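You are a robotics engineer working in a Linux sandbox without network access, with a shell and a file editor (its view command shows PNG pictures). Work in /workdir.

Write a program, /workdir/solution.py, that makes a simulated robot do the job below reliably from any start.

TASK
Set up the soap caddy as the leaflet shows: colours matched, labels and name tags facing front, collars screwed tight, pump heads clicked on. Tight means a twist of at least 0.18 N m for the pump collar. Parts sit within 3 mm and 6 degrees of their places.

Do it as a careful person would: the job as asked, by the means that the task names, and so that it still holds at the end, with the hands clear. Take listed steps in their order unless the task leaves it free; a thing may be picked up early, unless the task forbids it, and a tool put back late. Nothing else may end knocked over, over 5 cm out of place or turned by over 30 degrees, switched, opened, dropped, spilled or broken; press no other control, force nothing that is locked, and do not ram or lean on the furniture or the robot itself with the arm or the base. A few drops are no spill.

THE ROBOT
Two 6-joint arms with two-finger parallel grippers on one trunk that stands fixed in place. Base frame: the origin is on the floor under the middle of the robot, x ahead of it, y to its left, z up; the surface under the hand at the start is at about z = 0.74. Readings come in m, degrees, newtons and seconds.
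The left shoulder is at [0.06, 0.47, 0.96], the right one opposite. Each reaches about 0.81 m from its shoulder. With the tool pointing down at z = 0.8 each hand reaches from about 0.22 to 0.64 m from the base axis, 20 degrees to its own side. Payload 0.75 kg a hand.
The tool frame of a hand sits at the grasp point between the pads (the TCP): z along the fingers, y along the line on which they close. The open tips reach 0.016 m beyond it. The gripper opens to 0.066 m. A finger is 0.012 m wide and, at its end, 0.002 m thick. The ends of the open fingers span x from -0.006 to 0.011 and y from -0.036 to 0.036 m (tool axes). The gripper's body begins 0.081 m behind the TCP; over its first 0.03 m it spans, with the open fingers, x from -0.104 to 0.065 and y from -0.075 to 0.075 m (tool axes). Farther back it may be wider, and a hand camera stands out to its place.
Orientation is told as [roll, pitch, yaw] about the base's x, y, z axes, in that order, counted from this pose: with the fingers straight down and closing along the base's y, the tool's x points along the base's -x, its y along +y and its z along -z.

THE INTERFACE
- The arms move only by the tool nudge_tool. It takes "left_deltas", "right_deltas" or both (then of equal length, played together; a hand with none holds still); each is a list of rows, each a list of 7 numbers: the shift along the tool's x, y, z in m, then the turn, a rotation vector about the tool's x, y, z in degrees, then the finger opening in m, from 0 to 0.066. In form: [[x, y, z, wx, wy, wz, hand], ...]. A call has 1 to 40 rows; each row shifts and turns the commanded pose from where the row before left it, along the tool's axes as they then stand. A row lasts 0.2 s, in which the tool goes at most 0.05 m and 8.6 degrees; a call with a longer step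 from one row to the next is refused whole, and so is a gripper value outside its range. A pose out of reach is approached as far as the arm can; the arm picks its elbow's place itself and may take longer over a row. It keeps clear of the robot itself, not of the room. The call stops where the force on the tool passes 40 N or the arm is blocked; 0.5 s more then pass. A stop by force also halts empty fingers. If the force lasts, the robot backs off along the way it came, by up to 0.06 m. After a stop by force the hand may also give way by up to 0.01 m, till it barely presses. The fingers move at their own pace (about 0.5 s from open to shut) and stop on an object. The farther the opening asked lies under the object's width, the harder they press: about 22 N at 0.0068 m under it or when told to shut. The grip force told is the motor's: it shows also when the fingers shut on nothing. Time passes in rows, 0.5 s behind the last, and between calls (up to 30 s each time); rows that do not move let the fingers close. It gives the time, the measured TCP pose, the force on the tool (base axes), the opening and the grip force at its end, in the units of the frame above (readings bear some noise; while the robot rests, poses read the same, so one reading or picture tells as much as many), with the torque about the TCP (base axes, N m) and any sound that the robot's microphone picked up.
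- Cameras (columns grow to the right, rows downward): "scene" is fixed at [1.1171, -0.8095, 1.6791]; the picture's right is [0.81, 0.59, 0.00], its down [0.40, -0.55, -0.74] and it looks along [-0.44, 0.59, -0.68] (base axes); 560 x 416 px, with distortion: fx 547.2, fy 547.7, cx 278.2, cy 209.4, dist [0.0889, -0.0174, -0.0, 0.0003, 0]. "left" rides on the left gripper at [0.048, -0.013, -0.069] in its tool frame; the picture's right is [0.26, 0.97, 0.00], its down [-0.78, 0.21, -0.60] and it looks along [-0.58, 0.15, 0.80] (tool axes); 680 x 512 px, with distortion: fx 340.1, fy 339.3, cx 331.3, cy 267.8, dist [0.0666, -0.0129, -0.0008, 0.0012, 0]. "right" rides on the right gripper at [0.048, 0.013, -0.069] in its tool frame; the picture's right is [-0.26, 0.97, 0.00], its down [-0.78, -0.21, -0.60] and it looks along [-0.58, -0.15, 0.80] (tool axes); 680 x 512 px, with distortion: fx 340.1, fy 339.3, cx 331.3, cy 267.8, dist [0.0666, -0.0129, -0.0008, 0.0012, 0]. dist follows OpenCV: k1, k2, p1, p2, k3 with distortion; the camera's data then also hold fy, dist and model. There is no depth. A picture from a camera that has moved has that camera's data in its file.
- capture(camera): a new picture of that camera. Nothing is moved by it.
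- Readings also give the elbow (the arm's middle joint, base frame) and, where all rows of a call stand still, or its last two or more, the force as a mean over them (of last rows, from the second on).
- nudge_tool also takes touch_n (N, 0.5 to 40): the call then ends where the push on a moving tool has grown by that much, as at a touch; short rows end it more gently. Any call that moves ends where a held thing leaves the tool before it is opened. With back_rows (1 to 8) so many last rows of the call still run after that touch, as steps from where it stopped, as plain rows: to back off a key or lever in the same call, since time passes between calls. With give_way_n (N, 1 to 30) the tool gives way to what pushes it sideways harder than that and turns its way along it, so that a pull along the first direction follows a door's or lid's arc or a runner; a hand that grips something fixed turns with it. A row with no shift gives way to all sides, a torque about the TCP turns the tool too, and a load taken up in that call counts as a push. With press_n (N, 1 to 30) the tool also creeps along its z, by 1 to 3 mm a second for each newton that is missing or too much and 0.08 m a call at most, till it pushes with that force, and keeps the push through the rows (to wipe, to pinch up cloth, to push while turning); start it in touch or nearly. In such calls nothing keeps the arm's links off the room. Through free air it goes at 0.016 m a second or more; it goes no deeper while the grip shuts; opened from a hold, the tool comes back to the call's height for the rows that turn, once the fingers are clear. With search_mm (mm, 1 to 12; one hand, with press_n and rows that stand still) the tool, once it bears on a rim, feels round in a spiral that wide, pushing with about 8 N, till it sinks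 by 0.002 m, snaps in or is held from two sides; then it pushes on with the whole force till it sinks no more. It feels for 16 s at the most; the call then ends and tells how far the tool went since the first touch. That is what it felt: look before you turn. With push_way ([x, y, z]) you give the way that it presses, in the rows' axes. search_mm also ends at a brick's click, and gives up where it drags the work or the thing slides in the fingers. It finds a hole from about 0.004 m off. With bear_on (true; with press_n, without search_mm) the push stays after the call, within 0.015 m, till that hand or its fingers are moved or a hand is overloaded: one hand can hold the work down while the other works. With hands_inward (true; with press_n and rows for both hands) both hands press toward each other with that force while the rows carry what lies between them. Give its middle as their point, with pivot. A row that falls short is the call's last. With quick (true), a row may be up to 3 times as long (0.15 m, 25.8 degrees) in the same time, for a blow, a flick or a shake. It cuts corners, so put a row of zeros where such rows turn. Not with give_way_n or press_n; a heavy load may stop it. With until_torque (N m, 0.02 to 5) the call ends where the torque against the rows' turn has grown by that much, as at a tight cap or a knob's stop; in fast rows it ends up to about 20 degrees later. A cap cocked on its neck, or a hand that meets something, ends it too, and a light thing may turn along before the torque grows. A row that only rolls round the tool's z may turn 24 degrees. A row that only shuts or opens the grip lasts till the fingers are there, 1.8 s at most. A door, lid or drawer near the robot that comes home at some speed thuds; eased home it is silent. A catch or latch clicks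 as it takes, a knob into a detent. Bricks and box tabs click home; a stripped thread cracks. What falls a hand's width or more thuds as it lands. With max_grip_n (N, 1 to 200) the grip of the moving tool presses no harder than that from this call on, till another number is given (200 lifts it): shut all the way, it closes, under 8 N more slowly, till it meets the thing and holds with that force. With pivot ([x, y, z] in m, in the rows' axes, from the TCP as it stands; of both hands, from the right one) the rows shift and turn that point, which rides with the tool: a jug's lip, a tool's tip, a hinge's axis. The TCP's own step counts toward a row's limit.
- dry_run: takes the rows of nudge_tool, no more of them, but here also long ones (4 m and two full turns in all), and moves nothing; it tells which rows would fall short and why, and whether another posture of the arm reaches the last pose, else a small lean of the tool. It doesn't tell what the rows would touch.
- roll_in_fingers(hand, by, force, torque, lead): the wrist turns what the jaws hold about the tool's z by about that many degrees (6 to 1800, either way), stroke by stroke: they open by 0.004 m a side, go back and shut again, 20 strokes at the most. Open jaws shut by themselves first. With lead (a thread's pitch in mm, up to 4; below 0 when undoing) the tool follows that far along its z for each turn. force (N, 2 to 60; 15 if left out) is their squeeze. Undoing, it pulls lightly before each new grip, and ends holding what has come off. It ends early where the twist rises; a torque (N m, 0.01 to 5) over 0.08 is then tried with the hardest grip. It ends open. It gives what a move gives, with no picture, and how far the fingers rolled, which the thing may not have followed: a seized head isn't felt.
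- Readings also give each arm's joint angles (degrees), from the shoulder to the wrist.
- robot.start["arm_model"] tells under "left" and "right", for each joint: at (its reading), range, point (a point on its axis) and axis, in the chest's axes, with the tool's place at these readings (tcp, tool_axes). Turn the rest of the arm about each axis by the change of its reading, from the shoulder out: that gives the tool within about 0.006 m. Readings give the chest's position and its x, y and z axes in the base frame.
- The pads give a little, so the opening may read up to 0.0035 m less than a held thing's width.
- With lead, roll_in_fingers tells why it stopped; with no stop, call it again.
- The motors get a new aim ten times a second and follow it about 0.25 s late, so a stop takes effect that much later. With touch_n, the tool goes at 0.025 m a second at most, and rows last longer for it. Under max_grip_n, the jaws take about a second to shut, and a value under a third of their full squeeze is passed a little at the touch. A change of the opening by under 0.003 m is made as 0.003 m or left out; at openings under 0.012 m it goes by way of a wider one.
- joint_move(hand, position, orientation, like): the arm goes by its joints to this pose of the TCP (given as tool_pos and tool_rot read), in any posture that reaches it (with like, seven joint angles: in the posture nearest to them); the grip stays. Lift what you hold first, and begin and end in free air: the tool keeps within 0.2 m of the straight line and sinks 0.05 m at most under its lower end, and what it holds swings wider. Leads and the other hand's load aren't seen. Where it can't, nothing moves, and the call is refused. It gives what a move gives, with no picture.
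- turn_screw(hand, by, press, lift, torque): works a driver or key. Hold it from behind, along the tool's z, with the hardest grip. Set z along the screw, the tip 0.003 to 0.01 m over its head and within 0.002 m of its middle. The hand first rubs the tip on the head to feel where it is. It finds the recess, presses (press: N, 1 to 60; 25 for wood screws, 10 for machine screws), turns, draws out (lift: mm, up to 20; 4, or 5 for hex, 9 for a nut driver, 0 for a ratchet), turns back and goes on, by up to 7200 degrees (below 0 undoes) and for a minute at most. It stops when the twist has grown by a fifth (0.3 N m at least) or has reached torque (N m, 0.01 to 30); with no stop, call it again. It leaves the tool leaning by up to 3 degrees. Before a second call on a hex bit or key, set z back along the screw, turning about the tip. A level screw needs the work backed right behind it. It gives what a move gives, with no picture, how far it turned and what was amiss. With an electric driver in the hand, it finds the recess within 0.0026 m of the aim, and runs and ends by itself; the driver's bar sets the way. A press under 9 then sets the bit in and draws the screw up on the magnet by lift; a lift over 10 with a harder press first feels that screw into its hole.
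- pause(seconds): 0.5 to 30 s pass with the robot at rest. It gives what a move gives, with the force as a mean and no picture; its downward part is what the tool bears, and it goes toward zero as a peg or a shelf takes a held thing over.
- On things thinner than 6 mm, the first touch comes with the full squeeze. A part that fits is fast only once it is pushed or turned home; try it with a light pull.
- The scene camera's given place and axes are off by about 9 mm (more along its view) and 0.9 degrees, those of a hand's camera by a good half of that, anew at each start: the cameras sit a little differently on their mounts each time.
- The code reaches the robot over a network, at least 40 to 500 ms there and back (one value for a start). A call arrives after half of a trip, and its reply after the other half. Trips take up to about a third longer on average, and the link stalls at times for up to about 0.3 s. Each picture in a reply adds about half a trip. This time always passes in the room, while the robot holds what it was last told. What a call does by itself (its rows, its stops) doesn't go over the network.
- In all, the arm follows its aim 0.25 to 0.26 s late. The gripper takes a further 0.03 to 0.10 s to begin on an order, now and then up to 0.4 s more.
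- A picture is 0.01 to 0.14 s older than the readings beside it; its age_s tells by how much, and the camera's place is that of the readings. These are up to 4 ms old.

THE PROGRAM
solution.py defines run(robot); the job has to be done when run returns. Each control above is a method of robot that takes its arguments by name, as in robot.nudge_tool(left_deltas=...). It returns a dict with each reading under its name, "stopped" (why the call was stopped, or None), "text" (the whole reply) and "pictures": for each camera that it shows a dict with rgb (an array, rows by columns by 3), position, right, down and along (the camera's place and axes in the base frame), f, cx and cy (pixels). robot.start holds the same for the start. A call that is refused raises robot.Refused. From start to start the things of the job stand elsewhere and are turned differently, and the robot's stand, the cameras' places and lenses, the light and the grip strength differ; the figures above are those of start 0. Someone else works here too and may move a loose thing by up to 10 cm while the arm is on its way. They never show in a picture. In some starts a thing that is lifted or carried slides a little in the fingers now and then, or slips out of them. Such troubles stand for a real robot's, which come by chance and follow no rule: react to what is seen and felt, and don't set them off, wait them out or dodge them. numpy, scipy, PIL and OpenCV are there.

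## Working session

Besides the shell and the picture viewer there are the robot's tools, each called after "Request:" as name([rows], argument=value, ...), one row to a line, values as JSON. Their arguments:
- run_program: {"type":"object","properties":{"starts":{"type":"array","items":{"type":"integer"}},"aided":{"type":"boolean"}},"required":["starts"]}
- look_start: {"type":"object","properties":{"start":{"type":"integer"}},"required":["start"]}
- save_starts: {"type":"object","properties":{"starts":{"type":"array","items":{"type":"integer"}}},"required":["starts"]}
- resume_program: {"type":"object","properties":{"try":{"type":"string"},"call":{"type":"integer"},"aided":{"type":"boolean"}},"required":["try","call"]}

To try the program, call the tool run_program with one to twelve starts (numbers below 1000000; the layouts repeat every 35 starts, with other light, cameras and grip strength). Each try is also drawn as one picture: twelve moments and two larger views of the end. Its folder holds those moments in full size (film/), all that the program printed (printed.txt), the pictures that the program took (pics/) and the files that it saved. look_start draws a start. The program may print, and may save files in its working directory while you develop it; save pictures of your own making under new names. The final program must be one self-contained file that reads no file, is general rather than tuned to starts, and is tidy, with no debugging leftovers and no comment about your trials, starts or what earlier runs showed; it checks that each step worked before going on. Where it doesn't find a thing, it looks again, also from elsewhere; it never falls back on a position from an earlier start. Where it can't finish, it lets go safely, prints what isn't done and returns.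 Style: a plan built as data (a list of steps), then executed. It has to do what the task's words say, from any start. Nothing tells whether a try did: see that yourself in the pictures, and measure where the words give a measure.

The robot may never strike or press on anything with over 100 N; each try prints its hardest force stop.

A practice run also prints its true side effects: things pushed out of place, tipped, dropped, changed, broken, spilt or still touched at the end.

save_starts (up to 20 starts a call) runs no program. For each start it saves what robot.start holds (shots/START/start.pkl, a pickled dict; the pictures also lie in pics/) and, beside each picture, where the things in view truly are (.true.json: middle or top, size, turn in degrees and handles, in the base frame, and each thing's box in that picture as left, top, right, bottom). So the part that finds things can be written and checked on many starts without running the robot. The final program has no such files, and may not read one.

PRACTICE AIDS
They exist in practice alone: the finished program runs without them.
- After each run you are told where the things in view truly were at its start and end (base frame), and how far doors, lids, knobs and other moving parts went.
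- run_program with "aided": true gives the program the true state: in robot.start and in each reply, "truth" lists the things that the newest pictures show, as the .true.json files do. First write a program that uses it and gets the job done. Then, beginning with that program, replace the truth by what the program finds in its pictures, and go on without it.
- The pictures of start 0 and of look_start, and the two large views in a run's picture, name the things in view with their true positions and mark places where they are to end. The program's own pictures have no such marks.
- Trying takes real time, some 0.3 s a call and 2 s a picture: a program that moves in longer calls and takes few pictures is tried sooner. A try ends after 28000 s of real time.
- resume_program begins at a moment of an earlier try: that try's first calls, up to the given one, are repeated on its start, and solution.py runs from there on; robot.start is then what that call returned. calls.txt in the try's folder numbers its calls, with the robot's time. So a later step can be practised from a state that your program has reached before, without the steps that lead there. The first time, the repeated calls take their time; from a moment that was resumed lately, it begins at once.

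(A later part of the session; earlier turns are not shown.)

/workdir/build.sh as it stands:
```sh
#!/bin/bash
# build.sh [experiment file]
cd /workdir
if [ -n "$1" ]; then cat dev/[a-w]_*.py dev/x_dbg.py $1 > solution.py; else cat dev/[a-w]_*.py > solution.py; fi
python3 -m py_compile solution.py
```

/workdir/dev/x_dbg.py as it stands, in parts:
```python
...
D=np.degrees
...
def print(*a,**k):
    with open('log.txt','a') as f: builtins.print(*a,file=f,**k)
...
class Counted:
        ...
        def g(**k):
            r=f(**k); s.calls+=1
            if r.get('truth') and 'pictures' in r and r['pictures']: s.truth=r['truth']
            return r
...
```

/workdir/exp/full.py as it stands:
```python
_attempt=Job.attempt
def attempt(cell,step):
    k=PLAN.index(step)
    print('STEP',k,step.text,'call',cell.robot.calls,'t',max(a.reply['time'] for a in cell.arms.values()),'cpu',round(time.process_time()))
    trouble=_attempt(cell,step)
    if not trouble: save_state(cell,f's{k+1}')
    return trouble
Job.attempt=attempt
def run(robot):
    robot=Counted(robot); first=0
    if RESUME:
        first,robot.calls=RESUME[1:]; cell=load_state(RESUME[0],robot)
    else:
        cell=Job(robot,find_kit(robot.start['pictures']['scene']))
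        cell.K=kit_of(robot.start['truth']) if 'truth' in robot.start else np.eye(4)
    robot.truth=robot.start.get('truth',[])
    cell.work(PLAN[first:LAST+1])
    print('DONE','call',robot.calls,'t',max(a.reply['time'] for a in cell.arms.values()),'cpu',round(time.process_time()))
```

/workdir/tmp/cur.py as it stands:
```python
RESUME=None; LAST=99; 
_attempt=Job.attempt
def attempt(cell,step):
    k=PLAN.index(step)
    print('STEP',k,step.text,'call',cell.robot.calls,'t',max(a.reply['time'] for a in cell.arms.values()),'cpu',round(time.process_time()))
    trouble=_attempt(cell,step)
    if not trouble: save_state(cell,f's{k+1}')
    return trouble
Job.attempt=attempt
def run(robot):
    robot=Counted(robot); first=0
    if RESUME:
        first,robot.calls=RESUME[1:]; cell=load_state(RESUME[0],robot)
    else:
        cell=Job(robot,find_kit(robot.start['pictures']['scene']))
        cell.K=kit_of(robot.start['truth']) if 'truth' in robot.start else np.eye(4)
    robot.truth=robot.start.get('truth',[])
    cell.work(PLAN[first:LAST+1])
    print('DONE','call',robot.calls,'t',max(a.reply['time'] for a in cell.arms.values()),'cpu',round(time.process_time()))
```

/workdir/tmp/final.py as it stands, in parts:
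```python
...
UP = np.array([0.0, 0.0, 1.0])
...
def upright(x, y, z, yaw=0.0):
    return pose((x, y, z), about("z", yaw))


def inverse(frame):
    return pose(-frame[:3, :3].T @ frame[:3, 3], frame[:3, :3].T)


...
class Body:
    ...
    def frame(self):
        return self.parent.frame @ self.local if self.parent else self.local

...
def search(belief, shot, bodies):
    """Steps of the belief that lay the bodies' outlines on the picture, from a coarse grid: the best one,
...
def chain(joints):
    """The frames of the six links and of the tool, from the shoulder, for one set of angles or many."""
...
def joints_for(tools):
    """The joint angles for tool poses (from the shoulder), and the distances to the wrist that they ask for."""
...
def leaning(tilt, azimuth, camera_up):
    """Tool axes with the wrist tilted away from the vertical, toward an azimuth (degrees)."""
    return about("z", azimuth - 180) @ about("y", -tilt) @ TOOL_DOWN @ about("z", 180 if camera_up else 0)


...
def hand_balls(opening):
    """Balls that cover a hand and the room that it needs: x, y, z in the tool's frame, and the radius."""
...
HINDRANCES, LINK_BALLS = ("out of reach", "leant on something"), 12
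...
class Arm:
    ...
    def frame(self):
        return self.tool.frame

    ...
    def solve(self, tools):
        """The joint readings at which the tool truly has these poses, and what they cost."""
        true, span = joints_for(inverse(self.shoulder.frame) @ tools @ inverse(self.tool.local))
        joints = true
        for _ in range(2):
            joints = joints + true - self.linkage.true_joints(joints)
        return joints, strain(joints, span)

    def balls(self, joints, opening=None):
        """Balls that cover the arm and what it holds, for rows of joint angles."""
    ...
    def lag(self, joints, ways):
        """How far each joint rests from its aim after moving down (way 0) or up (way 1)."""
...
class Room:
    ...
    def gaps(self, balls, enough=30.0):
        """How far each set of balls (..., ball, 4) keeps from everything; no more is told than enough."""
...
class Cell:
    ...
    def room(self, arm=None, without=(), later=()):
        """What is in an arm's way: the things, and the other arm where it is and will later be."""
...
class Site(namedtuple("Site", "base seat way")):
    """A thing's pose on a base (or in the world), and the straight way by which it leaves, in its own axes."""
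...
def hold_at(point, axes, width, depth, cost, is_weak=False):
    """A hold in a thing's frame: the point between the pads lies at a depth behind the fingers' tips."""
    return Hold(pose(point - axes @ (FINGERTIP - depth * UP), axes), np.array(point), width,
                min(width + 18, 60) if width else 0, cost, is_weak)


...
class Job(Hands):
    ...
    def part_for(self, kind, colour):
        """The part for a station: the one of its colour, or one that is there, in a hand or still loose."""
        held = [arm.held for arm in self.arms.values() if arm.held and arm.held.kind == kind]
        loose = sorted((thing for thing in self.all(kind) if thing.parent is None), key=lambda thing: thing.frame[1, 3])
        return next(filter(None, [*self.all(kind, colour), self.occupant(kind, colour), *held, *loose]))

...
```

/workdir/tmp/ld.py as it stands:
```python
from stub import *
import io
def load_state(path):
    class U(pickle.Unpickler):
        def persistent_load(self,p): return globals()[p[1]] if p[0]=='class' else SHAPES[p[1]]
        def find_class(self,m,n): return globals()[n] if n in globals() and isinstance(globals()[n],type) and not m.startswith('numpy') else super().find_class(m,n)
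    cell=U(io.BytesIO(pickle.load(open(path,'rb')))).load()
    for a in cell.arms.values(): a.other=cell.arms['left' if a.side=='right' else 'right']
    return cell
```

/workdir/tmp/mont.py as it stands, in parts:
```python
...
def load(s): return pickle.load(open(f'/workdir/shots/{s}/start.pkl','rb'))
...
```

```bash
cd /workdir/tmp; cat > t11.py <<'EOF'
from ld import *
cell=load_state('/workdir/runs/074_start308/s21.pkl'); t=cell.part_for('clip','purple'); a=cell.arms['right']
f0=t.local
for dx,dy,yaw in((0,0,32),(12,6,33),(25,16,33)):
    t.local=f0@upright(dx,dy,0,yaw); room=cell.room(without=[t]); site=Site(None,t.local,40*UP); print(dx,dy,yaw)
    for up in(0,1):
      for lean in range(36,70,3):
        h=hold_at((0,0,8),leaning(lean,180,up),21.8,3,0); T=t.frame@h.tool
        j,sp=joints_for(inverse(a.shoulder.frame)@T@inverse(a.tool.local)); q,c=a.solve(T[None]); b=a.balls(q,h.opening)[0]; g=room.gaps(b[:,None],20.)
        k=g[LINK_BALLS:].argmin()
        print('  ',up,lean,round(sp),D(j).round(),c.round(1),'links',g[:LINK_BALLS].min().round(1),'hand',g[LINK_BALLS:].min().round(1),hand_balls(h.opening)[k].round(),b[LINK_BALLS+k].round())
EOF
time python3 t11.py
```

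```text
0 0 32
   0 36 598 [32. 73. 30.  1. 41. -2.] [inf] links 20.0 hand 1.6 [  8. -21.  14.   2.] [ 140. -226.    8.    2.]
   0 39 589 [32. 69. 38.  1. 34. -2.] [inf] links 20.0 hand 1.5 [  8. -21.  14.   2.] [ 140. -225.    8.    2.]
   0 42 581 [32. 67. 44.  2. 27. -2.] [1.1] links 20.0 hand 1.4 [  8. -21.  14.   2.] [ 140. -225.    8.    2.]
   0 45 574 [32. 66. 49.  2. 21. -3.] [0.7] links 20.0 hand 1.3 [  8. -21.  14.   2.] [ 141. -225.    8.    2.]
   0 48 567 [32. 65. 53.  3. 15. -4.] [0.8] links 20.0 hand -0.6 [ 55. -10. -79.  20.] [  49. -269.   35.   20.]
   0 51 560 [32. 64. 56.  5.  9. -6.] [inf] links 20.0 hand -6.0 [ 55. -10. -79.  20.] [  48. -270.   30.   20.]
   0 54 555 [ 32.  64.  59.  13.   4. -14.] [inf] links 20.0 hand -11.3 [ 55. -10. -79.  20.] [  47. -270.   24.   20.]
   0 57 550 [  32.   63.   61.  145.    2. -146.] [inf] links 20.0 hand -16.3 [ 55. -10. -79.  20.] [  47. -270.   19.   20.]
   0 60 545 [  32.   64.   63.  171.    6. -172.] [inf] links 20.0 hand -17.5 [ 55. -10. -79.  20.] [  47. -270.   13.   20.]
   0 63 542 [  32.   64.   65.  175.   11. -175.] [inf] links 20.0 hand -17.6 [ 55. -10. -79.  20.] [  47. -270.    8.   20.]
   0 66 539 [  32.   65.   66.  176.   16. -177.] [inf] links 20.0 hand -21.5 [ 55. -10. -79.  20.] [  47. -270.    2.   20.]
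   0 69 537 [  32.   65.   66.  177.   21. -178.] [inf] links 20.0 hand -27.0 [ 55. -10. -79.  20.] [  48. -270.   -3.   20.]
   1 36 593 [ 32.  71.  35.   1.  38. 178.] [inf] links 20.0 hand 1.5 [-1. 21. 14.  2.] [ 140. -226.    8.    2.]
   1 39 584 [ 32.  68.  42.   1.  31. 178.] [inf] links 20.0 hand 1.4 [-1. 21. 14.  2.] [ 140. -225.    8.    2.]
   1 42 577 [ 32.  66.  47.   2.  25. 178.] [inf] links 20.0 hand 0.9 [ -98.    0. -115.   34.] [  -6. -292.   39.   34.]
   1 45 569 [ 32.  65.  51.   2.  19. 177.] [inf] links 20.0 hand -7.6 [ -98.    0. -115.   34.] [  -7. -292.   31.   34.]
   1 48 563 [ 32.  64.  55.   3.  13. 176.] [inf] links 20.0 hand -16.1 [ -98.    0. -115.   34.] [  -7. -293.   22.   34.]
   1 51 557 [ 32.  64.  58.   6.   8. 173.] [inf] links 20.0 hand -24.6 [ -98.    0. -115.   34.] [  -8. -293.   14.   34.]
   1 54 552 [ 32.  64.  60.  19.   3. 160.] [inf] links 20.0 hand -33.2 [ -98.    0. -115.   34.] [  -7. -293.    5.   34.]
   1 57 547 [ 32.  64.  62. 159.   3.  20.] [inf] links 20.0 hand -41.7 [ -98.    0. -115.   34.] [  -7. -292.   -3.   34.]
   1 60 543 [ 32.  64.  64. 172.   7.   7.] [inf] links 20.0 hand -46.2 [ -98.    0. -115.   34.] [  -6. -292.  -12.   34.]
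   1 63 540 [ 32.  64.  65. 175.  12.   4.] [inf] links 20.0 hand -54.6 [ -98.    0. -115.   34.] [  -5. -291.  -20.   34.]
   1 66 538 [ 32.  65.  66. 176.  17.   3.] [inf] links 20.0 hand -62.9 [ -98.    0. -115.   34.] [  -3. -290.  -29.   34.]
   1 69 536 [ 32.  66.  67. 177.  21.   2.] [inf] links 20.0 hand -71.1 [ -98.    0. -115.   34.] [  -1. -289.  -37.   34.]
12 6 33
   0 36 611 [32. 82. 12.  2. 51. -3.] [inf] links 20.0 hand 1.9 [  8. -21.  14.   2.] [ 148. -222.    8.    2.]
   0 39 603 [32. 77. 23.  2. 41. -4.] [inf] links 20.0 hand 1.5 [  8. -21.  14.   2.] [ 152. -219.    8.    2.]
   0 42 595 [32. 72. 33.  3. 32. -4.] [inf] links 20.0 hand 1.4 [  8. -21.  14.   2.] [ 153. -219.    8.    2.]
   0 45 587 [32. 70. 40.  4. 25. -5.] [inf] links 20.0 hand 1.3 [  8. -21.  14.   2.] [ 153. -219.    8.    2.]
   0 48 580 [32. 68. 45.  6. 19. -7.] [inf] links 20.0 hand -0.6 [ 55. -10. -79.  20.] [  62. -264.   35.   20.]
   0 51 574 [ 32.  67.  49.   9.  13. -10.] [1.7] links 20.0 hand -6.0 [ 55. -10. -79.  20.] [  61. -265.   30.   20.]
   0 54 568 [ 32.  67.  52.  15.   8. -17.] [inf] links 20.0 hand -11.5 [ 55. -10. -79.  20.] [  61. -265.   24.   20.]
   0 57 563 [ 32.  66.  55.  46.   3. -47.] [inf] links 20.0 hand -17.0 [ 55. -10. -79.  20.] [  60. -266.   19.   20.]
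   0 60 559 [  32.   66.   57.  144.    4. -145.] [inf] links 20.0 hand -20.7 [ 55. -10. -79.  20.] [  60. -266.   13.   20.]
   0 63 555 [  32.   67.   59.  164.    8. -165.] [inf] links 20.0 hand -20.6 [ 55. -10. -79.  20.] [  60. -266.    8.   20.]
   0 66 552 [  32.   67.   60.  169.   13. -171.] [inf] links 20.0 hand -21.5 [ 55. -10. -79.  20.] [  60. -266.    2.   20.]
   0 69 550 [  32.   68.   61.  172.   18. -173.] [inf] links 20.0 hand -27.0 [ 55. -10. -79.  20.] [  61. -265.   -3.   20.]
   1 36 606 [ 32.  82.  12.   2.  51. 177.] [inf] links 20.0 hand 1.5 [-1. 21. 14.  2.] [ 152. -220.    8.    2.]
   1 39 598 [ 32.  74.  30.   2.  38. 176.] [inf] links 20.0 hand 1.3 [-1. 21. 14.  2.] [ 152. -219.    8.    2.]
   1 42 590 [ 32.  71.  38.   3.  30. 175.] [inf] links 20.0 hand 0.9 [ -98.    0. -115.   34.] [   8. -288.   39.   34.]
   1 45 583 [ 32.  69.  43.   4.  23. 174.] [inf] links 20.0 hand -7.6 [ -98.    0. -115.   34.] [   7. -289.   31.   34.]
   1 48 576 [ 32.  68.  47.   6.  17. 172.] [inf] links 20.0 hand -16.1 [ -98.    0. -115.   34.] [   6. -289.   22.   34.]
   1 51 570 [ 32.  67.  51.  10.  12. 169.] [2.6] links 20.0 hand -24.6 [ -98.    0. -115.   34.] [   6. -289.   14.   34.]
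   1 54 565 [ 32.  67.  54.  18.   6. 160.] [inf] links 20.0 hand -33.2 [ -98.    0. -115.   34.] [   6. -289.    5.   34.]
   1 57 560 [ 32.  66.  56.  67.   2. 112.] [inf] links 20.0 hand -41.7 [ -98.    0. -115.   34.] [   7. -289.   -3.   34.]
   1 60 556 [ 32.  67.  58. 151.   5.  27.] [inf] links 20.0 hand -46.2 [ -98.    0. -115.   34.] [   7. -288.  -12.   34.]
   1 63 553 [ 32.  67.  59. 165.   9.  13.] [inf] links 20.0 hand -54.6 [ -98.    0. -115.   34.] [   9. -287.  -20.   34.]
   1 66 551 [ 32.  67.  61. 170.  14.   9.] [inf] links 20.0 hand -62.9 [ -98.    0. -115.   34.] [  10. -286.  -29.   34.]
   1 69 549 [ 32.  68.  61. 172.  18.   7.] [inf] links 20.0 hand -71.2 [ -98.    0. -115.   34.] [  12. -285.  -37.   34.]
25 16 33
   0 36 628 [32. 82. 12.  2. 51. -3.] [inf] links 20.0 hand 2.7 [  8. -21.  14.   2.] [ 147. -220.    9.    2.]
   0 39 619 [32. 82. 12.  2. 47. -3.] [inf] links 20.0 hand 2.3 [  8. -21.  14.   2.] [ 154. -216.    9.    2.]
   0 42 611 [32. 83. 12.  2. 44. -3.] [inf] links 20.0 hand 1.7 [  8. -21.  14.   2.] [ 161. -212.    8.    2.]
   0 45 603 [32. 79. 22.  3. 35. -4.] [inf] links 20.0 hand 1.3 [  8. -21.  14.   2.] [ 166. -209.    8.    2.]
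   0 48 596 [32. 75. 32.  4. 26. -5.] [inf] links 20.0 hand 0.6 [ 55.  10. -79.  20.] [  64. -238.   35.   20.]
   0 51 590 [32. 73. 38.  5. 19. -7.] [inf] links 20.0 hand -4.3 [ 55.  10. -79.  20.] [  63. -238.   30.   20.]
   0 54 584 [ 32.  71.  42.   8.  13. -10.] [inf] links 20.0 hand -8.7 [ 55.  10. -79.  20.] [  63. -239.   24.   20.]
   0 57 579 [ 32.  71.  46.  16.   7. -17.] [inf] links 20.0 hand -11.7 [ 55.  10. -79.  20.] [  62. -239.   19.   20.]
   0 60 575 [ 32.  70.  48.  53.   3. -54.] [inf] links 20.0 hand -12.1 [ 55.  10. -79.  20.] [  62. -239.   13.   20.]
   0 63 571 [  32.   70.   50.  149.    4. -150.] [inf] links 20.0 hand -16.0 [ 55. -10. -79.  20.] [  73. -256.    8.   20.]
   0 66 568 [  32.   71.   52.  165.    9. -166.] [inf] links 20.0 hand -21.5 [ 55. -10. -79.  20.] [  73. -256.    2.   20.]
   0 69 566 [  32.   71.   53.  170.   13. -171.] [inf] links 20.0 hand -27.0 [ 55. -10. -79.  20.] [  74. -255.   -3.   20.]
   1 36 622 [ 32.  82.  12.   2.  51. 177.] [inf] links 20.0 hand 2.4 [-1. 21. 14.  2.] [ 151. -218.    9.    2.]
   1 39 614 [ 32.  83.  12.   2.  47. 177.] [inf] links 20.0 hand 1.9 [-1. 21. 14.  2.] [ 158. -213.    8.    2.]
   1 42 606 [ 32.  84.  12.   2.  43. 177.] [inf] links 20.0 hand 0.9 [ -98.    0. -115.   34.] [  21. -278.   39.   34.]
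   1 45 599 [ 32.  76.  29.   3.  31. 176.] [inf] links 20.0 hand -7.6 [ -98.    0. -115.   34.] [  20. -279.   31.   34.]
   1 48 592 [ 32.  73.  36.   4.  23. 175.] [inf] links 20.0 hand -16.1 [ -98.    0. -115.   34.] [  19. -279.   22.   34.]
   1 51 586 [ 32.  72.  40.   6.  17. 173.] [inf] links 20.0 hand -24.7 [ -98.    0. -115.   34.] [  19. -279.   14.   34.]
   1 54 581 [ 32.  71.  44.  10.  11. 169.] [inf] links 20.0 hand -33.2 [ -98.    0. -115.   34.] [  19. -279.    5.   34.]
   1 57 576 [ 32.  70.  47.  19.   6. 159.] [inf] links 20.0 hand -41.7 [ -98.    0. -115.   34.] [  20. -279.   -3.   34.]
   1 60 572 [ 32.  70.  50.  79.   2. 100.] [inf] links 20.0 hand -46.2 [ -98.    0. -115.   34.] [  20. -278.  -12.   34.]
   1 63 569 [ 32.  71.  51. 155.   5.  24.] [inf] links 20.0 hand -54.6 [ -98.    0. -115.   34.] [  22. -277.  -20.   34.]
   1 66 567 [ 32.  71.  53. 167.  10.  12.] [inf] links 20.0 hand -62.9 [ -98.    0. -115.   34.] [  23. -276.  -29.   34.]
   1 69 565 [ 32.  72.  54. 171.  14.   8.] [inf] links 20.0 hand -71.2 [ -98.    0. -115.   34.] [  25. -275.  -37.   34.]
real	0m0.883s
user	0m0.931s
sys	0m0.075s
```

```bash
cd /workdir/tmp; cat > t12.py <<'EOF'
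from ld import *
for run,t0,t1 in(('075_start320',1409,1431),('075_start321',0,0)):
    L=pickle.load(open(f'/workdir/runs/{run}/log.pkl','rb'))
    if not t1:
        import re
        s=open(f'/workdir/runs/{run}/log.txt',errors='ignore').read(); t1=float(re.search(r'STEP 26 .* t ([\d.]+)',s).group(1)); t0=t1-26
    print(run)
    for side,q,F,M,aim,ways,held,t in L:
        if t0<t<t1 and side=='left': print(t,D(q).round(2),chain(q)[6][:3,3].round(1),None if aim is None else D(q-aim).round(2),ways,F)
c=load_state('/workdir/runs/075_start320/s25.pkl'); a=c.arms['left']; print(D(a.learnt).round(2)); c=load_state('/workdir/runs/075_start320/s26.pkl'); a=c.arms['left']; print(D(a.learnt).round(2),D(a.lag(a.joints,np.zeros(6,int))),D(a.lag(a.joints,np.ones(6,int))))
s=pickle.load(open(sorted(__import__('glob').glob('/workdir/shots/*/start.pkl'))[0],'rb')); print([j['range'] for j in s['arm_model']['left']['joints']] if 'joints' in s['arm_model']['left'] else s['arm_model']['left'].keys())
EOF
python3 t12.py; cd ..; for f in runs/07[0-5]_start*/log.txt runs/069_start*/log.txt; do awk '/^STEP/{s=$2} /^== head/{h=$3" "$5" "$7} /^      home/{if(s>=25&&s<=29){gsub(/\[/," ");print h,$4}}' $f; done | awk '{k=$1" lean"$2; n[k]++; s[k]=s[k]" "int($4+.5)} END{for(k in n)print k,":",s[k]}' | sort
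```

```text
left lean0 :  0 1 1 2 1 0 2 0 0 1 0
left lean12 :  1 0 0 0 2 1 0 0 0 2 0 1 1 0 0 0
left lean18 :  0 0 0 0 0 0 0 0 1 0 0 1 3 3
left lean24 :  0 0 0 0 1 4 0 2 0 1 0 1 1
left lean30 :  1 0 1 0 0 0 0 0 0
left lean36 :  0 0 0 0 2 2 3 0 0 0 0
left lean42 :  0 0 0 0 2 13 19 11 3 1
left lean6 :  0 0 0 0 1 1 2 0 1 0 0Traceback (most recent call last):
  File "/workdir/tmp/t12.py", line 3, in <module>
    L=pickle.load(open(f'/workdir/runs/{run}/log.pkl','rb'))
                  ~~~~^^^^^^^^^^^^^^^^^^^^^^^^^^^^^^^^^^^^^
FileNotFoundError: [Errno 2] No such file or directory: '/workdir/runs/075_start320/log.pkl'
```

```bash
cd /workdir; ls; wc -l dev/*.py; cat mk.sh; cat tmp/ed.py
```

```text
__pycache__
build.sh
dev
dev_bak1
dev_bak10
dev_bak11
dev_bak2
dev_bak3
dev_bak4
dev_bak5
dev_bak6
dev_bak7
dev_bak8
dev_bak9
exp
fin.py
mk.sh
old
pics
runs
shots
solution.py
start0
tmp
   180 dev/a_geo.py
   144 dev/b_pic.py
   236 dev/c_belief.py
   168 dev/d_kin.py
    75 dev/e_parts.py
   235 dev/f_arm.py
   119 dev/g_room.py
   185 dev/h_cell.py
   175 dev/i_find.py
   278 dev/j_holds.py
   426 dev/k_hands.py
   309 dev/m_job.py
    11 dev/w_run.py
   131 dev/x_dbg.py
  2672 total
#!/bin/bash
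# mk.sh [run_folder step] : dev build, optionally resuming before a step of an earlier run; LAST=n stops after a step
cd /workdir
if [ -n "$1" ]; then c=$(grep -a "^SAVED s$2 " runs/$1/log.txt | awk '{print $4}'); r="('/workdir/runs/$1/s$2.pkl',$2,$c)"; echo "resume $1 call $c"; else r=None; fi
(echo "RESUME=$r; LAST=${LAST:-99}; $EXTRA"; cat exp/full.py) > tmp/cur.py; ./build.sh tmp/cur.py
def sub(f,a,b,n=1):
    p='/workdir/dev/'+f; s=open(p).read(); assert s.count(a)>=1,(f,a); assert n==0 or s.count(a)==1,('many',f,a); open(p,'w').write(s.replace(a,b))
def cut(f,a,b,new):
    """replace from marker a up to (not including) marker b"""
    p='/workdir/dev/'+f; s=open(p).read(); assert s.count(a)==1,(f,a,s.count(a)); i=s.index(a); j=len(s) if b is None else s.index(b,i+1); open(p,'w').write(s[:i]+new+s[j:])
```

```bash
cd /workdir; cat dev/k_hands.py
```

```text
# ---------------------------------------------------------------------- taking things and putting them

def sliding(shift, turn):
    """The doubt, in the tool's axes, of a thing that may have slid between the pads."""
    return spread((shift, 0.1 * shift, shift), (0.3 * turn, turn, 0.3 * turn))


Fit = namedtuple("Fit", "base seat way entry enough lift sight corner lean", defaults=(None, None))
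FITS = {
    "tag": Fit("caddy", (SLOT_X, 0, 20), UP, 14, 3, 28, 10, (2, 22), (3, 8)),
    "bottle": Fit("caddy", (POCKET_X, 0, 8), UP, 26, 4, 40, 25, (23, 23), (7, 7)),
    "pump": Fit("bottle", (0, 0, 7.5), UP, 111.5, 4, 125, 45),
    "collar": Fit("bottle", (0, 0, 115.7), UP, 35, 9, 25, 0),
    "clip": Fit("bottle", (0, 0, 123.8), np.array([1.0, 0, 0]), 18, 3, 40, 6),
    "head": Fit("bottle", (0, 0, 136.9), UP, 13.6, 8, 25, 0),
}
COLLAR_HOME, THREAD_PITCH, FIRM_TWIST, FINEST_GRIP_STEP = 107.8, 3.175, 0.23, 3.05
SEATED_DOUBTS = {"tag": flat(0.3, 0.5), "bottle": flat(0.3, 0.5), "pump": spread((1, 1, 0.2), (0.7, 0.7, 0)),
                 "collar": spread((0.3, 0.3, 1.5), (2, 2, 0)), "clip": flat(1.5, 4),
                 "head": spread((0.3, 0.3, 1), (0.5, 0.5, 4))}
LEAN_IN = [(-3, -4, 4, 1), (-3, -4, -2.5, 1), (3.5, -4, -4, 1), (2.5, 3.5, -4.5, 1), (1.5, 2.5, -11, 0.2)]


class Hands(Finder):
    """What the arms do with any kind of thing."""

    def sighted(self, arm, thing, is_sure=False):
        """Look at a thing; a faint match will do if there is little doubt that it is there."""
        if self.look(arm).get(thing, 0) < (0.3 if is_sure or thing.is_faint else 0.5):
            thing.missed = DOUBTFUL
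            raise Trouble(f"the {thing} is not where it was")

    def grasp(self, arm, thing, hold, way):
        """Come to a thing from a way off, in the world's axes, and shut the fingers on it."""
        arm.opening = hold.opening
        self.travel(arm, arm.solve(pose(way) @ thing.frame @ hold.tool)[0], [arm.solve(thing.frame @ hold.tool)[0]])
        self.sighted(arm, thing)
        arm.line(pose(12 * unit(way)) @ thing.frame @ hold.tool)
        self.sighted(arm, thing, is_sure=True)
        arm.reach(thing.frame @ hold.tool, 1.2)
        self.look(arm)
        arm.grip(0)
        if abs(arm.width + 1 - hold.width) > 2.5:
            print('      width', state(arm), rel(arm.tool, thing, hold.tool)); self.look(arm)
            thing.missed, thing.failed_holds = DOUBTFUL, thing.failed_holds + [hold]
            raise Trouble(f"the fingers did not get a proper hold of the {thing}")
        if not arm.other.held:
            thing.last_site = Site(thing.parent, thing.local, FITS[thing.kind].lift * UP)
        thing.attach(arm.tool)
        arm.held, arm.hold = thing, hold
        self.centre_in_fingers(arm)
        arm.hold = hold._replace(tool=inverse(thing.local))

    def take(self, arm, thing, hold):
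        """Grip a thing and lift it out of where it stands."""
        self.grasp(arm, thing, hold, HOVER * UP)
        start = arm.frame
        arm.free_spot = carry(raised(start, FITS[thing.kind].lift), FINGERTIP)
        arm.line(raised(start, 12), pace=6, free=False)
        arm.line(raised(start, FITS[thing.kind].lift), pace=15, free=False)
        self.see_held(arm)

    def hand_over(self, giver, hold):
        """Pass what an arm holds to the other arm."""
        thing, joints = giver.held, plan_meeting(giver, self.room(), hold)
        if joints is None:
            raise Trouble(f"the {thing} cannot be passed from hand to hand")
        self.travel(giver, joints)
        self.see_held(giver)
        thing.loosen(sliding(2, 2), giver.hold.point)
        self.grasp(giver.other, thing, hold, -APPROACH * (thing.frame @ hold.tool)[:3, 2])
        print('      passed', state(giver), state(giver.other))
        giver.held, giver.free_spot = None, carry(giver.frame, FINGERTIP - APPROACH * UP)
        giver.grip(giver.hold.opening)
        giver.back_out()
        self.see_held(giver.other)

    def centre_in_fingers(self, arm):
        """Shut fingers have the thing midway between them, and square to their pads."""
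        thing, point = arm.held, carry(arm.held.local, arm.hold.point)
        aslant = np.degrees(thing.local[1, 2])
        thing.loosen(spread((0.5, 0.5 + abs(point[1]), 0.5), (1 + abs(aslant), 1, 3)), arm.hold.point)
        rows = thing.rows_against(arm.tool, carry(thing.frame, arm.hold.point))
        self.belief.measure(np.array([rows[1], np.cross(thing.local[:3, 2], (0, 1, 0)) @ rows[3:]]),
                            -np.array([point[1], thing.local[1, 2]]), np.diag([0.2, 0.01]) ** 2)

    def see_held(self, arm, watchers=()):
        """Measure anew how a thing sits in the fingers, where it may have slid. The farther it would have
        to have slid, the better the pictures have to match."""
        thing, shots = arm.held, [self.shot(each) for each in (*watchers, arm)]
        for shot in shots:
            self.fit(shot, [other for other in self.things if other is not thing])
        if thing.kind == "head":
            self.turn_spout(shots[-1], thing)
        kept, fits, points = self.belief.keep(), [], np.array([(0, 0, 0), arm.hold.point])
        for start, shift, turn in ((None, 0.5, 0.7), (None, 4, 5), (None, 8, 15), (inverse(arm.hold.tool), 1.5, 2)):
            self.belief.restore(kept)
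            if start is not None:
                thing.put(arm.tool, start, spread(0.4, 0.5))
            before = carry(thing.local, points)
            thing.loosen(sliding(shift, turn), arm.hold.point)
            for shot in shots:
                self.fit_together(shot, [thing], 0.0)
            outlines = [outline for outline in (shot.outline(thing) for shot in shots) if len(outline) >= 12]
            slid = max(map(size, carry(thing.local, points) - before))
            match = np.mean([outline.match() for outline in outlines] or 0)
            fits.append((match - 0.01 * (shift + slid), self.belief.keep()))
        match, best = max(fits, key=lambda fit: fit[0])
        self.belief.restore(best)
        dbg_held(self, arm, shots, [round(f[0], 2) for f in fits], inhand(arm))
        if match < 0.25 and not thing.is_fast:
            raise Trouble(f"the {thing} cannot be made out in the fingers")

    def see_home(self, arm, base, seat, watchers):
        """See how the held thing sits in its seat. A bottle that is let go leaning rocks and throws its clip off,
        so the hand at a clip or a head moves till the bottle stands upright and the clip is all the way on."""
        thing, way = arm.held, (base.frame @ seat)[:3, :3] @ FITS[arm.held.kind].way
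        if thing.kind not in ("clip", "head"):
            return self.see_held(arm, watchers)
        for tries_left in (3, 2, 1, 0):
            arm.relax()
            standing = base.local
            base.loosen(spread(0, (0.7, 0.7, 0)))
            try:
                self.see_held(arm, watchers)
                shift, out = -seat[2, 3] * base.frame[:3, 2] * (1, 1, 0), self.way_out(thing, base, seat)
                if thing.kind == "clip" and out < 6:
                    shift -= max(out - 0.5, 0) * way + max((thing.frame - base.frame @ seat)[2, 3] - 1.5, 0) * UP
                print('      ease', -seat[2, 3] * base.frame[:2, 2], rel(thing, base, seat), shift, fine(self, base))
            finally:
                base.put(self.caddy, standing, SEATED_DOUBTS["bottle"])
            if size(shift) < 1 or not tries_left:
                return
            arm.line(pose(shift) @ arm.frame, pace=3)

    def let_go(self, arm):
        """Take the load off, open the fingers and lift them clear."""
        arm.relax()
        if arm.held.kind in ('clip', 'head'): print('      relaxed', state(arm), fine(self, arm.held))
        arm.held.attach(None)
        arm.held = None
        arm.grip(arm.hold.opening)
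        arm.line(raised(arm.frame, HOVER), pace=10)

    def watch(self, worker, point, later):
        """Bring the other arm's camera to look at a point from across the worker's own line of sight.
        Returns the arms that watch now: that one, or none."""
        sight = point - (worker.shoulder.frame @ chain(later[0])[6] @ worker.camera.local)[:3, 3]
        joints = self.viewpoint(worker.other, point, 160, 25, [sight, sight * (1, 1, 0)], later, spare=45)
        path = None if joints is None else route(worker.other, self.room(worker.other), joints)
        if not path:
            return []
        worker.other.opening = OPEN
        worker.other.fly(path)
        return [worker.other]

    def tool_for(self, arm, base, seat, out, aside=(0, 0)):
        """The tool's pose at which the held thing is a way out of its seat, and aside of it.
        A clip tips so easily between the fingers that the hand does not follow its tipping."""
        way, held = FITS[arm.held.kind].way, arm.held.local
        if arm.held.kind == "clip":
            held = pose(carry(held, arm.hold.point), arm.hold.tool[:3, :3].T) @ pose(-arm.hold.point)
        shift = out * way + aside[0] * np.cross((0, 1, 0), way) + (0, aside[1], 0)
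        return base.frame @ seat @ pose(shift) @ inverse(held)

    def way_out(self, thing, base, seat):
        """How far a thing is from its seat, along the way by which it goes in."""
        return (inverse(base.frame @ seat) @ thing.frame)[:3, 3] @ FITS[thing.kind].way

    def line_up(self, arm, base, seat):
        """Bring the held thing just before its seat, and measure how the two stand to each other.
        Returns the arms that watch."""
        fit = FITS[arm.held.kind]
        joints = arm.solve(np.array([self.tool_for(arm, base, seat, out) for out in (fit.entry + 8, 0)]))[0]
        hover = arm.solve(raised(self.tool_for(arm, base, seat, fit.entry + 8), 20))[0]
        self.travel(arm, hover, joints)
        watchers = self.watch(arm, carry(base.frame @ seat, fit.entry * fit.way + fit.sight * UP), joints)
        self.see_held(arm, watchers)
        arm.line(self.tool_for(arm, base, seat, fit.entry + 8), pace=8)
        sights = [self.look(arm)]
        print('      own', rel(arm.held, base, seat), inhand(arm), err(self, arm.held))
        for watcher in watchers:
            arm.held.loosen(sliding(1.5, 1.5) + spread(0.3, 0.7), arm.hold.point)
            sights.append(self.look(watcher))
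            print('      obs', rel(arm.held, base, seat), inhand(arm), err(self, arm.held))
        matches = [sight[each] for sight in sights for each in (base, self.caddy) if each in sight]
        if max(matches, default=1) < 0.25 and not base.is_faint:
            base.missed = self.caddy.missed = DOUBTFUL
            raise Trouble(f"the {base} is not where it was")
        return watchers

    def lean_in(self, arm, base, seat, attempt):
        """Dip one corner of the held thing into its opening, slide it against the walls and straighten it."""
        thing, fit = arm.held, FITS[arm.held.kind]
        options = []
        for signs in itertools.product((-1, 1), repeat=2):
            corner, tools = np.r_[np.multiply(signs, fit.corner), 0], []
            for x, y, out, lean in LEAN_IN:
                axes = spin(np.radians(lean * np.array([-signs[1] * fit.lean[1], signs[0] * fit.lean[0], 0])))
                place = corner + np.r_[np.multiply(signs, (x, y)), fit.entry + out]
                tools.append(base.frame @ seat @ pose(place, axes) @ pose(-corner) @ inverse(thing.local))
            joints, costs = arm.solve(np.array(tools))
            gap = self.room(arm, without=[base]).gaps(arm.balls(joints), enough=8.0).min()
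            options.append((costs.max() - 0.5 * gap, tools))
        options.sort(key=lambda option: option[0])
        options = [tools for cost, tools in options if cost <= options[0][0] + 1.5]
        first, *others = options[attempt % len(options)]
        arm.line(first, pace=6)
        arm.glide(*others)
        print('      lean', rel(thing, base, seat))
        if self.way_out(thing, base, seat) > fit.entry - 5:
            self.jiggle(arm, others[-1])

    def jiggle(self, arm, tool):
        """Free a thing that has stuck on its way in: bear on it, turning it to and fro as it circles a little."""
        middle = (tool @ arm.held.local)[:3, 3]
        arm.glide(*[pose(middle) @ upright(np.cos(turn), np.sin(turn), 0, 2.5 * np.sin(turn)) @ pose(-middle) @ tool
                    for turn in np.radians(range(90, 721, 90))], tool, pace=3.0)
        self.caddy.loosen(flat(0.7, 0.7))
        print('      jiggled', mm(arm.miss(tool, arm.held.local[:3, 3])))

    def push_home(self, arm, base, seat):
        """Lower the held thing into its seat, and press lightly. Stop if it stands on something on the way."""
        thing = arm.held
        for out in np.arange(0, self.way_out(thing, base, seat) - 8, 24)[::-1]:
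            arm.line(self.tool_for(arm, base, seat, out), pace=6, free=False)
            if self.way_out(thing, base, seat) > out + 10:
                return
        arm.press(self.tool_for(arm, base, seat, 0), -2.5 * UP, thing.local[:3, 3])
        if self.way_out(thing, base, seat) > 2.5:
            self.jiggle(arm, self.tool_for(arm, base, seat, -1))

    def slide_on(self, arm, base, seat):
        """Slide the held clip round the stem, but not so far that the bottle leans. Stop if a prong catches."""
        point = arm.held.local[:3, 3]
        mouth, midway, home = [raised(self.tool_for(arm, base, seat, out), 1.5) for out in (15, 7, 0.6)]
        arm.reach(mouth, 0.9, point)
        print('      mouth', rel(arm.held, base, seat))
        arm.line(midway, pace=3)
        print('      midway', rel(arm.held, base, seat))
        if size(arm.miss(midway, point)[:2]) < 3:
            arm.reach(home, 0.9, point)
        print('      slid', rel(arm.held, base, seat), state(arm))

    def press_on(self, arm, base, seat):
        """Lower the held head onto the spigot and click it on. It had better come down a little behind than
        in front: a stem that is jerked forward flings its clip off."""
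        head, entry, behind = arm.held, FITS["head"].entry, (-0.7, 0)
        arm.reach(self.tool_for(arm, base, seat, entry + 7, behind), 1.5, head.local[:3, 3])
        print('      reach', rel(head, base, seat))
        arm.line(self.tool_for(arm, base, seat, entry - 4, behind), pace=4, free=False)
        print('      down', rel(head, base, seat))
        self.click(arm, base, seat)

    def click(self, arm, base, seat):
        """Press the held head down, harder and harder till it snaps. Stop if it has missed the spigot."""
        head, aside = arm.held, np.zeros(2)
        for force in range(3, 22, 3):
            out = self.way_out(head, base, seat)
            if force > 9 and out > FITS["head"].entry - 2.5:
                break
            aside -= (inverse(base.frame) @ head.frame)[:2, 3]
            arm.press(self.tool_for(arm, base, seat, max(out - 3, 0), aside), -force * UP, head.local[:3, 3])
            print('      press', force, rel(head, base, seat), state(arm), fine(self, base) if force > 3 else '')
            if "snap" in arm.reply["text"]:
                break
        if "snap" not in arm.reply["text"]:
            arm.grip(0)
        head.is_fast = "snap" in arm.reply["text"]

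    def insert(self, arm, base, seat):
        """Put the held thing into its seat, and see that it is there. False if it will not go in, or has slid
        so far in the fingers that their tips would be in the way."""
        thing, fit = arm.held, FITS[arm.held.kind]
        way = (base.frame @ seat)[:3, :3] @ fit.way
        for attempt in range(4):
            watchers = self.line_up(arm, base, seat)
            if thing.kind in ("clip", "head") and size(carry(thing.local, arm.hold.point) - FINGERTIP + 3.5 * UP) > 6:
                break
            if fit.corner:
                self.lean_in(arm, base, seat, attempt)
            if not fit.corner or self.way_out(thing, base, seat) < fit.entry - 5:
                {"clip": self.slide_on, "head": self.press_on}.get(thing.kind, self.push_home)(arm, base, seat)
                self.see_home(arm, base, seat, watchers)
                print('      home', rel(thing, base, seat), state(arm), err(self, thing))
                above = (thing.frame - base.frame @ seat)[2, 3]
                if thing.is_fast or max(self.way_out(thing, base, seat), above) < fit.enough:
                    return True
            arm.line(pose((fit.entry + 10 - self.way_out(thing, base, seat)) * way) @ arm.frame, pace=6, free=False)
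        return False

    def leave_in(self, arm, base, seat):
        """Let go of the held thing in its seat, and see how it sits."""
        thing = arm.held
        self.let_go(arm)
        self.caddy.loosen(flat(0.3, 0.2))
        thing.put(base, seat, SEATED_DOUBTS[thing.kind])
        self.sighted(arm, thing, is_sure=True)
        print('   seated', rel(thing, base, seat), err(self, thing), self.robot.calls, yaws(self, arm))

    def regrip(self, thing, site):
        """Take hold of a thing that is at a site, more or less. Returns the arm, and the arms that watch."""
        arm, hold, *_ = easiest(self.arms.values(), self.room(without=[thing]), thing.kind, site._replace(way=UP))
        if arm is None:
            raise Trouble(f"the {thing} does not sit as it should, and is out of reach")
        print('== regrip', thing, rel(thing, site.base, site.seat))
        self.grasp(arm, thing, hold, HOVER * UP)
        return arm, self.watch(arm, thing.frame[:3, 3], [arm.joints])

    def straighten(self, thing, site):
        """Bring a thing that sits askew to its place, without lifting it."""
        (arm, watchers), is_clip = self.regrip(thing, site), thing.kind == "clip"
        arm.reach(raised(self.tool_for(arm, site.base, site.seat, 0.6 * is_clip), is_clip), 0.9, thing.local[:3, 3])
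        self.see_home(arm, site.base, site.seat, watchers)
        self.leave_in(arm, site.base, site.seat)

    def tap(self, clip, head, way, depth):
        """Tap the tab of a clip that sits under a head, so that it skids a little along a way of its own.
        The arm is too jerky for that: it stands still while the fingers close to a depth beyond the touch."""
        point = np.array([24.7 if way[0] else 23, -3.6 * way[1], 7])
        site = Site(clip.parent, clip.local, np.zeros(3))
        arm, hold, *_ = plan_tap(self.arms.values(), self.room(without=[clip]), site, point, way)
        if arm is None:
            return
        print('== tap', clip, way, depth, desc(Leg(arm, hold, site, _[1]), clip))
        arm.opening = OPEN
        hover, *later = arm.solve(site.frame @ hold.tool @ np.array([pose(-HOVER * UP), np.eye(4)]))[0]
        self.travel(arm, hover, later)
        self.sighted(arm, site.base, is_sure=True)
        arm.reach(site.frame @ hold.tool, 1.5)
        self.look(arm)
        last = max(touching_opening(clip, arm.frame) - 2 * depth, touching_opening(head, arm.frame, 1.0))
        for opening in np.arange(last, min(last + 10, OPEN - FINEST_GRIP_STEP), FINEST_GRIP_STEP)[::-1]:
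            arm.grip(opening); print('      tapped', opening, arm.width, fine(self, site.base))
        arm.grip(OPEN)
        arm.back_out()

    def press_again(self, head, site):
        """Press a head that was not heard to snap. If it still is not, it has to be seen to be home."""
        arm, watchers = self.regrip(head, site)
        self.click(arm, site.base, site.seat)
        self.see_home(arm, site.base, site.seat, watchers)
        if not head.is_fast and self.way_out(head, site.base, site.seat) > 1.5:
            raise Trouble("the head does not click on")
        head.is_fast = True
        self.leave_in(arm, site.base, site.seat)

    def set_down(self, arm, site):
        """Stand the held thing on an open surface."""
        thing = arm.held
        self.travel(arm, arm.solve(site.frame @ pose(site.way) @ inverse(thing.local))[0])
        self.see_held(arm)
        arm.line(raised(site.frame, 6) @ inverse(thing.local), pace=6)
        arm.glide(raised(site.frame, -2.5) @ inverse(thing.local))
        place = upright(*thing.frame[:2, 3], site.frame[2, 3], yaw_of(thing.frame))
        self.let_go(arm)
        thing.put(None, place, flat(1.5, 2))
        self.sighted(arm, thing)

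    def tighten(self, collar):
        """Screw a collar down stroke by stroke. Near the thread's end the turn goes in small steps, till the twist
        is firm. The steps are counted: that tells the height better than a picture from above."""
        bottle, room = collar.parent, self.room(without=[collar])
        arm, stroke = plan_stroke(self.arms.values(), room, carry(bottle.frame, COLLAR_HOME * UP))
        if arm is None:
            raise Trouble("no arm can turn the collar")
        print('   stroke', arm.side, len(stroke), 180 - tilt_of(stroke[0]))
        sinking = THREAD_PITCH * STROKE_STEP / 360

        def path(lower=0.0):
            return list(arm.solve(np.array([pose(collar.frame[:3, 3] - lower * (0.5 + k * sinking) * UP) @ tool
                                            for k, tool in enumerate(stroke)]))[0])

        arm.opening = STROKE_OPENING
        self.travel(arm, arm.solve(pose(collar.frame[:3, 3] + HOVER * UP) @ stroke[0])[0], later=path())
        self.sighted(arm, collar, is_sure=True)
        arm.line(pose(collar.frame[:3, 3]) @ stroke[0], pace=8)
        top = FITS["collar"].seat[2]
        height = max(top - collar.steps_turned * sinking, min(collar.local[2, 3], top) - 2.5, COLLAR_HOME)
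        idle, steps_left, is_tight = [], (height - COLLAR_HOME) / sinking, False
        while not is_tight and steps_left > -60:
            self.sighted(arm, bottle)
            turn, done = path(lower=1.0), 0
            arm.grip(0)
            while abs(arm.width + 1 - HOLDS["collar"][0].width) < 2.5 and done < len(turn) - 1 and not is_tight:
                count = int(np.clip(steps_left - 7, 1, len(turn) - 1 - done))
                done, steps_left, collar.steps_turned = done + count, steps_left - count, collar.steps_turned + count
                collar.local[2, 3] = COLLAR_HOME + max(steps_left, 0) * sinking
                arm.follow(turn[done - count + 1:done + 1], free=False, start=turn[done - count])
                is_tight = arm.twist() > FIRM_TWIST + np.clip(np.median(idle or [0.1]), 0.02, 0.1)
                idle.append(arm.twist())
            arm.relax()
            arm.grip(STROKE_OPENING)
            if not done:
                break
            if not is_tight:
                arm.follow(path()[done::-1])
        arm.line(raised(arm.frame, HOVER), pace=10)
        collar.loosen(spread((0.1, 0.1, 2), 0))
        self.caddy.loosen(flat(0.3, 0.3))
        self.sighted(arm, collar, is_sure=True)
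        print('   tightened', is_tight, round(steps_left), np.array(idle), rel(collar, bottle), err(self, collar))
        if not is_tight or collar.local[2, 3] > COLLAR_HOME + 3:
            raise Trouble("the collar is not tight")
        collar.is_fast = True

    def drag(self, target):
        """Give the caddy one pull toward a pose, with shut fingers in a pocket."""
        caddy = self.caddy
        leg, slack, pull, end = plan_pull(self.arms.values(), self.room(without=[caddy]), caddy, target)
        arm, tool = leg.arm, leg.site.seat @ leg.hold.tool
        arm.opening = 0.0
        self.travel(arm, arm.solve(raised(caddy.frame @ tool, HOVER))[0])
        self.sighted(arm, caddy)
        arm.line(caddy.frame @ tool, pace=10)
        arm.free_spot, caddy.missed = None, DOUBTFUL
        arm.line(caddy.frame @ pose(slack) @ tool, pace=6, free=False)
        arm.shove(caddy.frame @ pose(slack + pull) @ tool, FINGERTIP)
        arm.relax()
        back = pose(-0.6 * caddy.frame[:3, :3] @ slack) @ arm.frame
        arm.line(back, raised(back, HOVER), pace=10)
        caddy.put(None, end, flat(4 + 0.1 * size(pull), 2 + 0.06 * size(pull)))
        print('   drag', desc(leg, caddy), leg.hold.point, slack, pull, 'predicted', mm(step_between(target, caddy.frame)))
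        self.locate(caddy)
```

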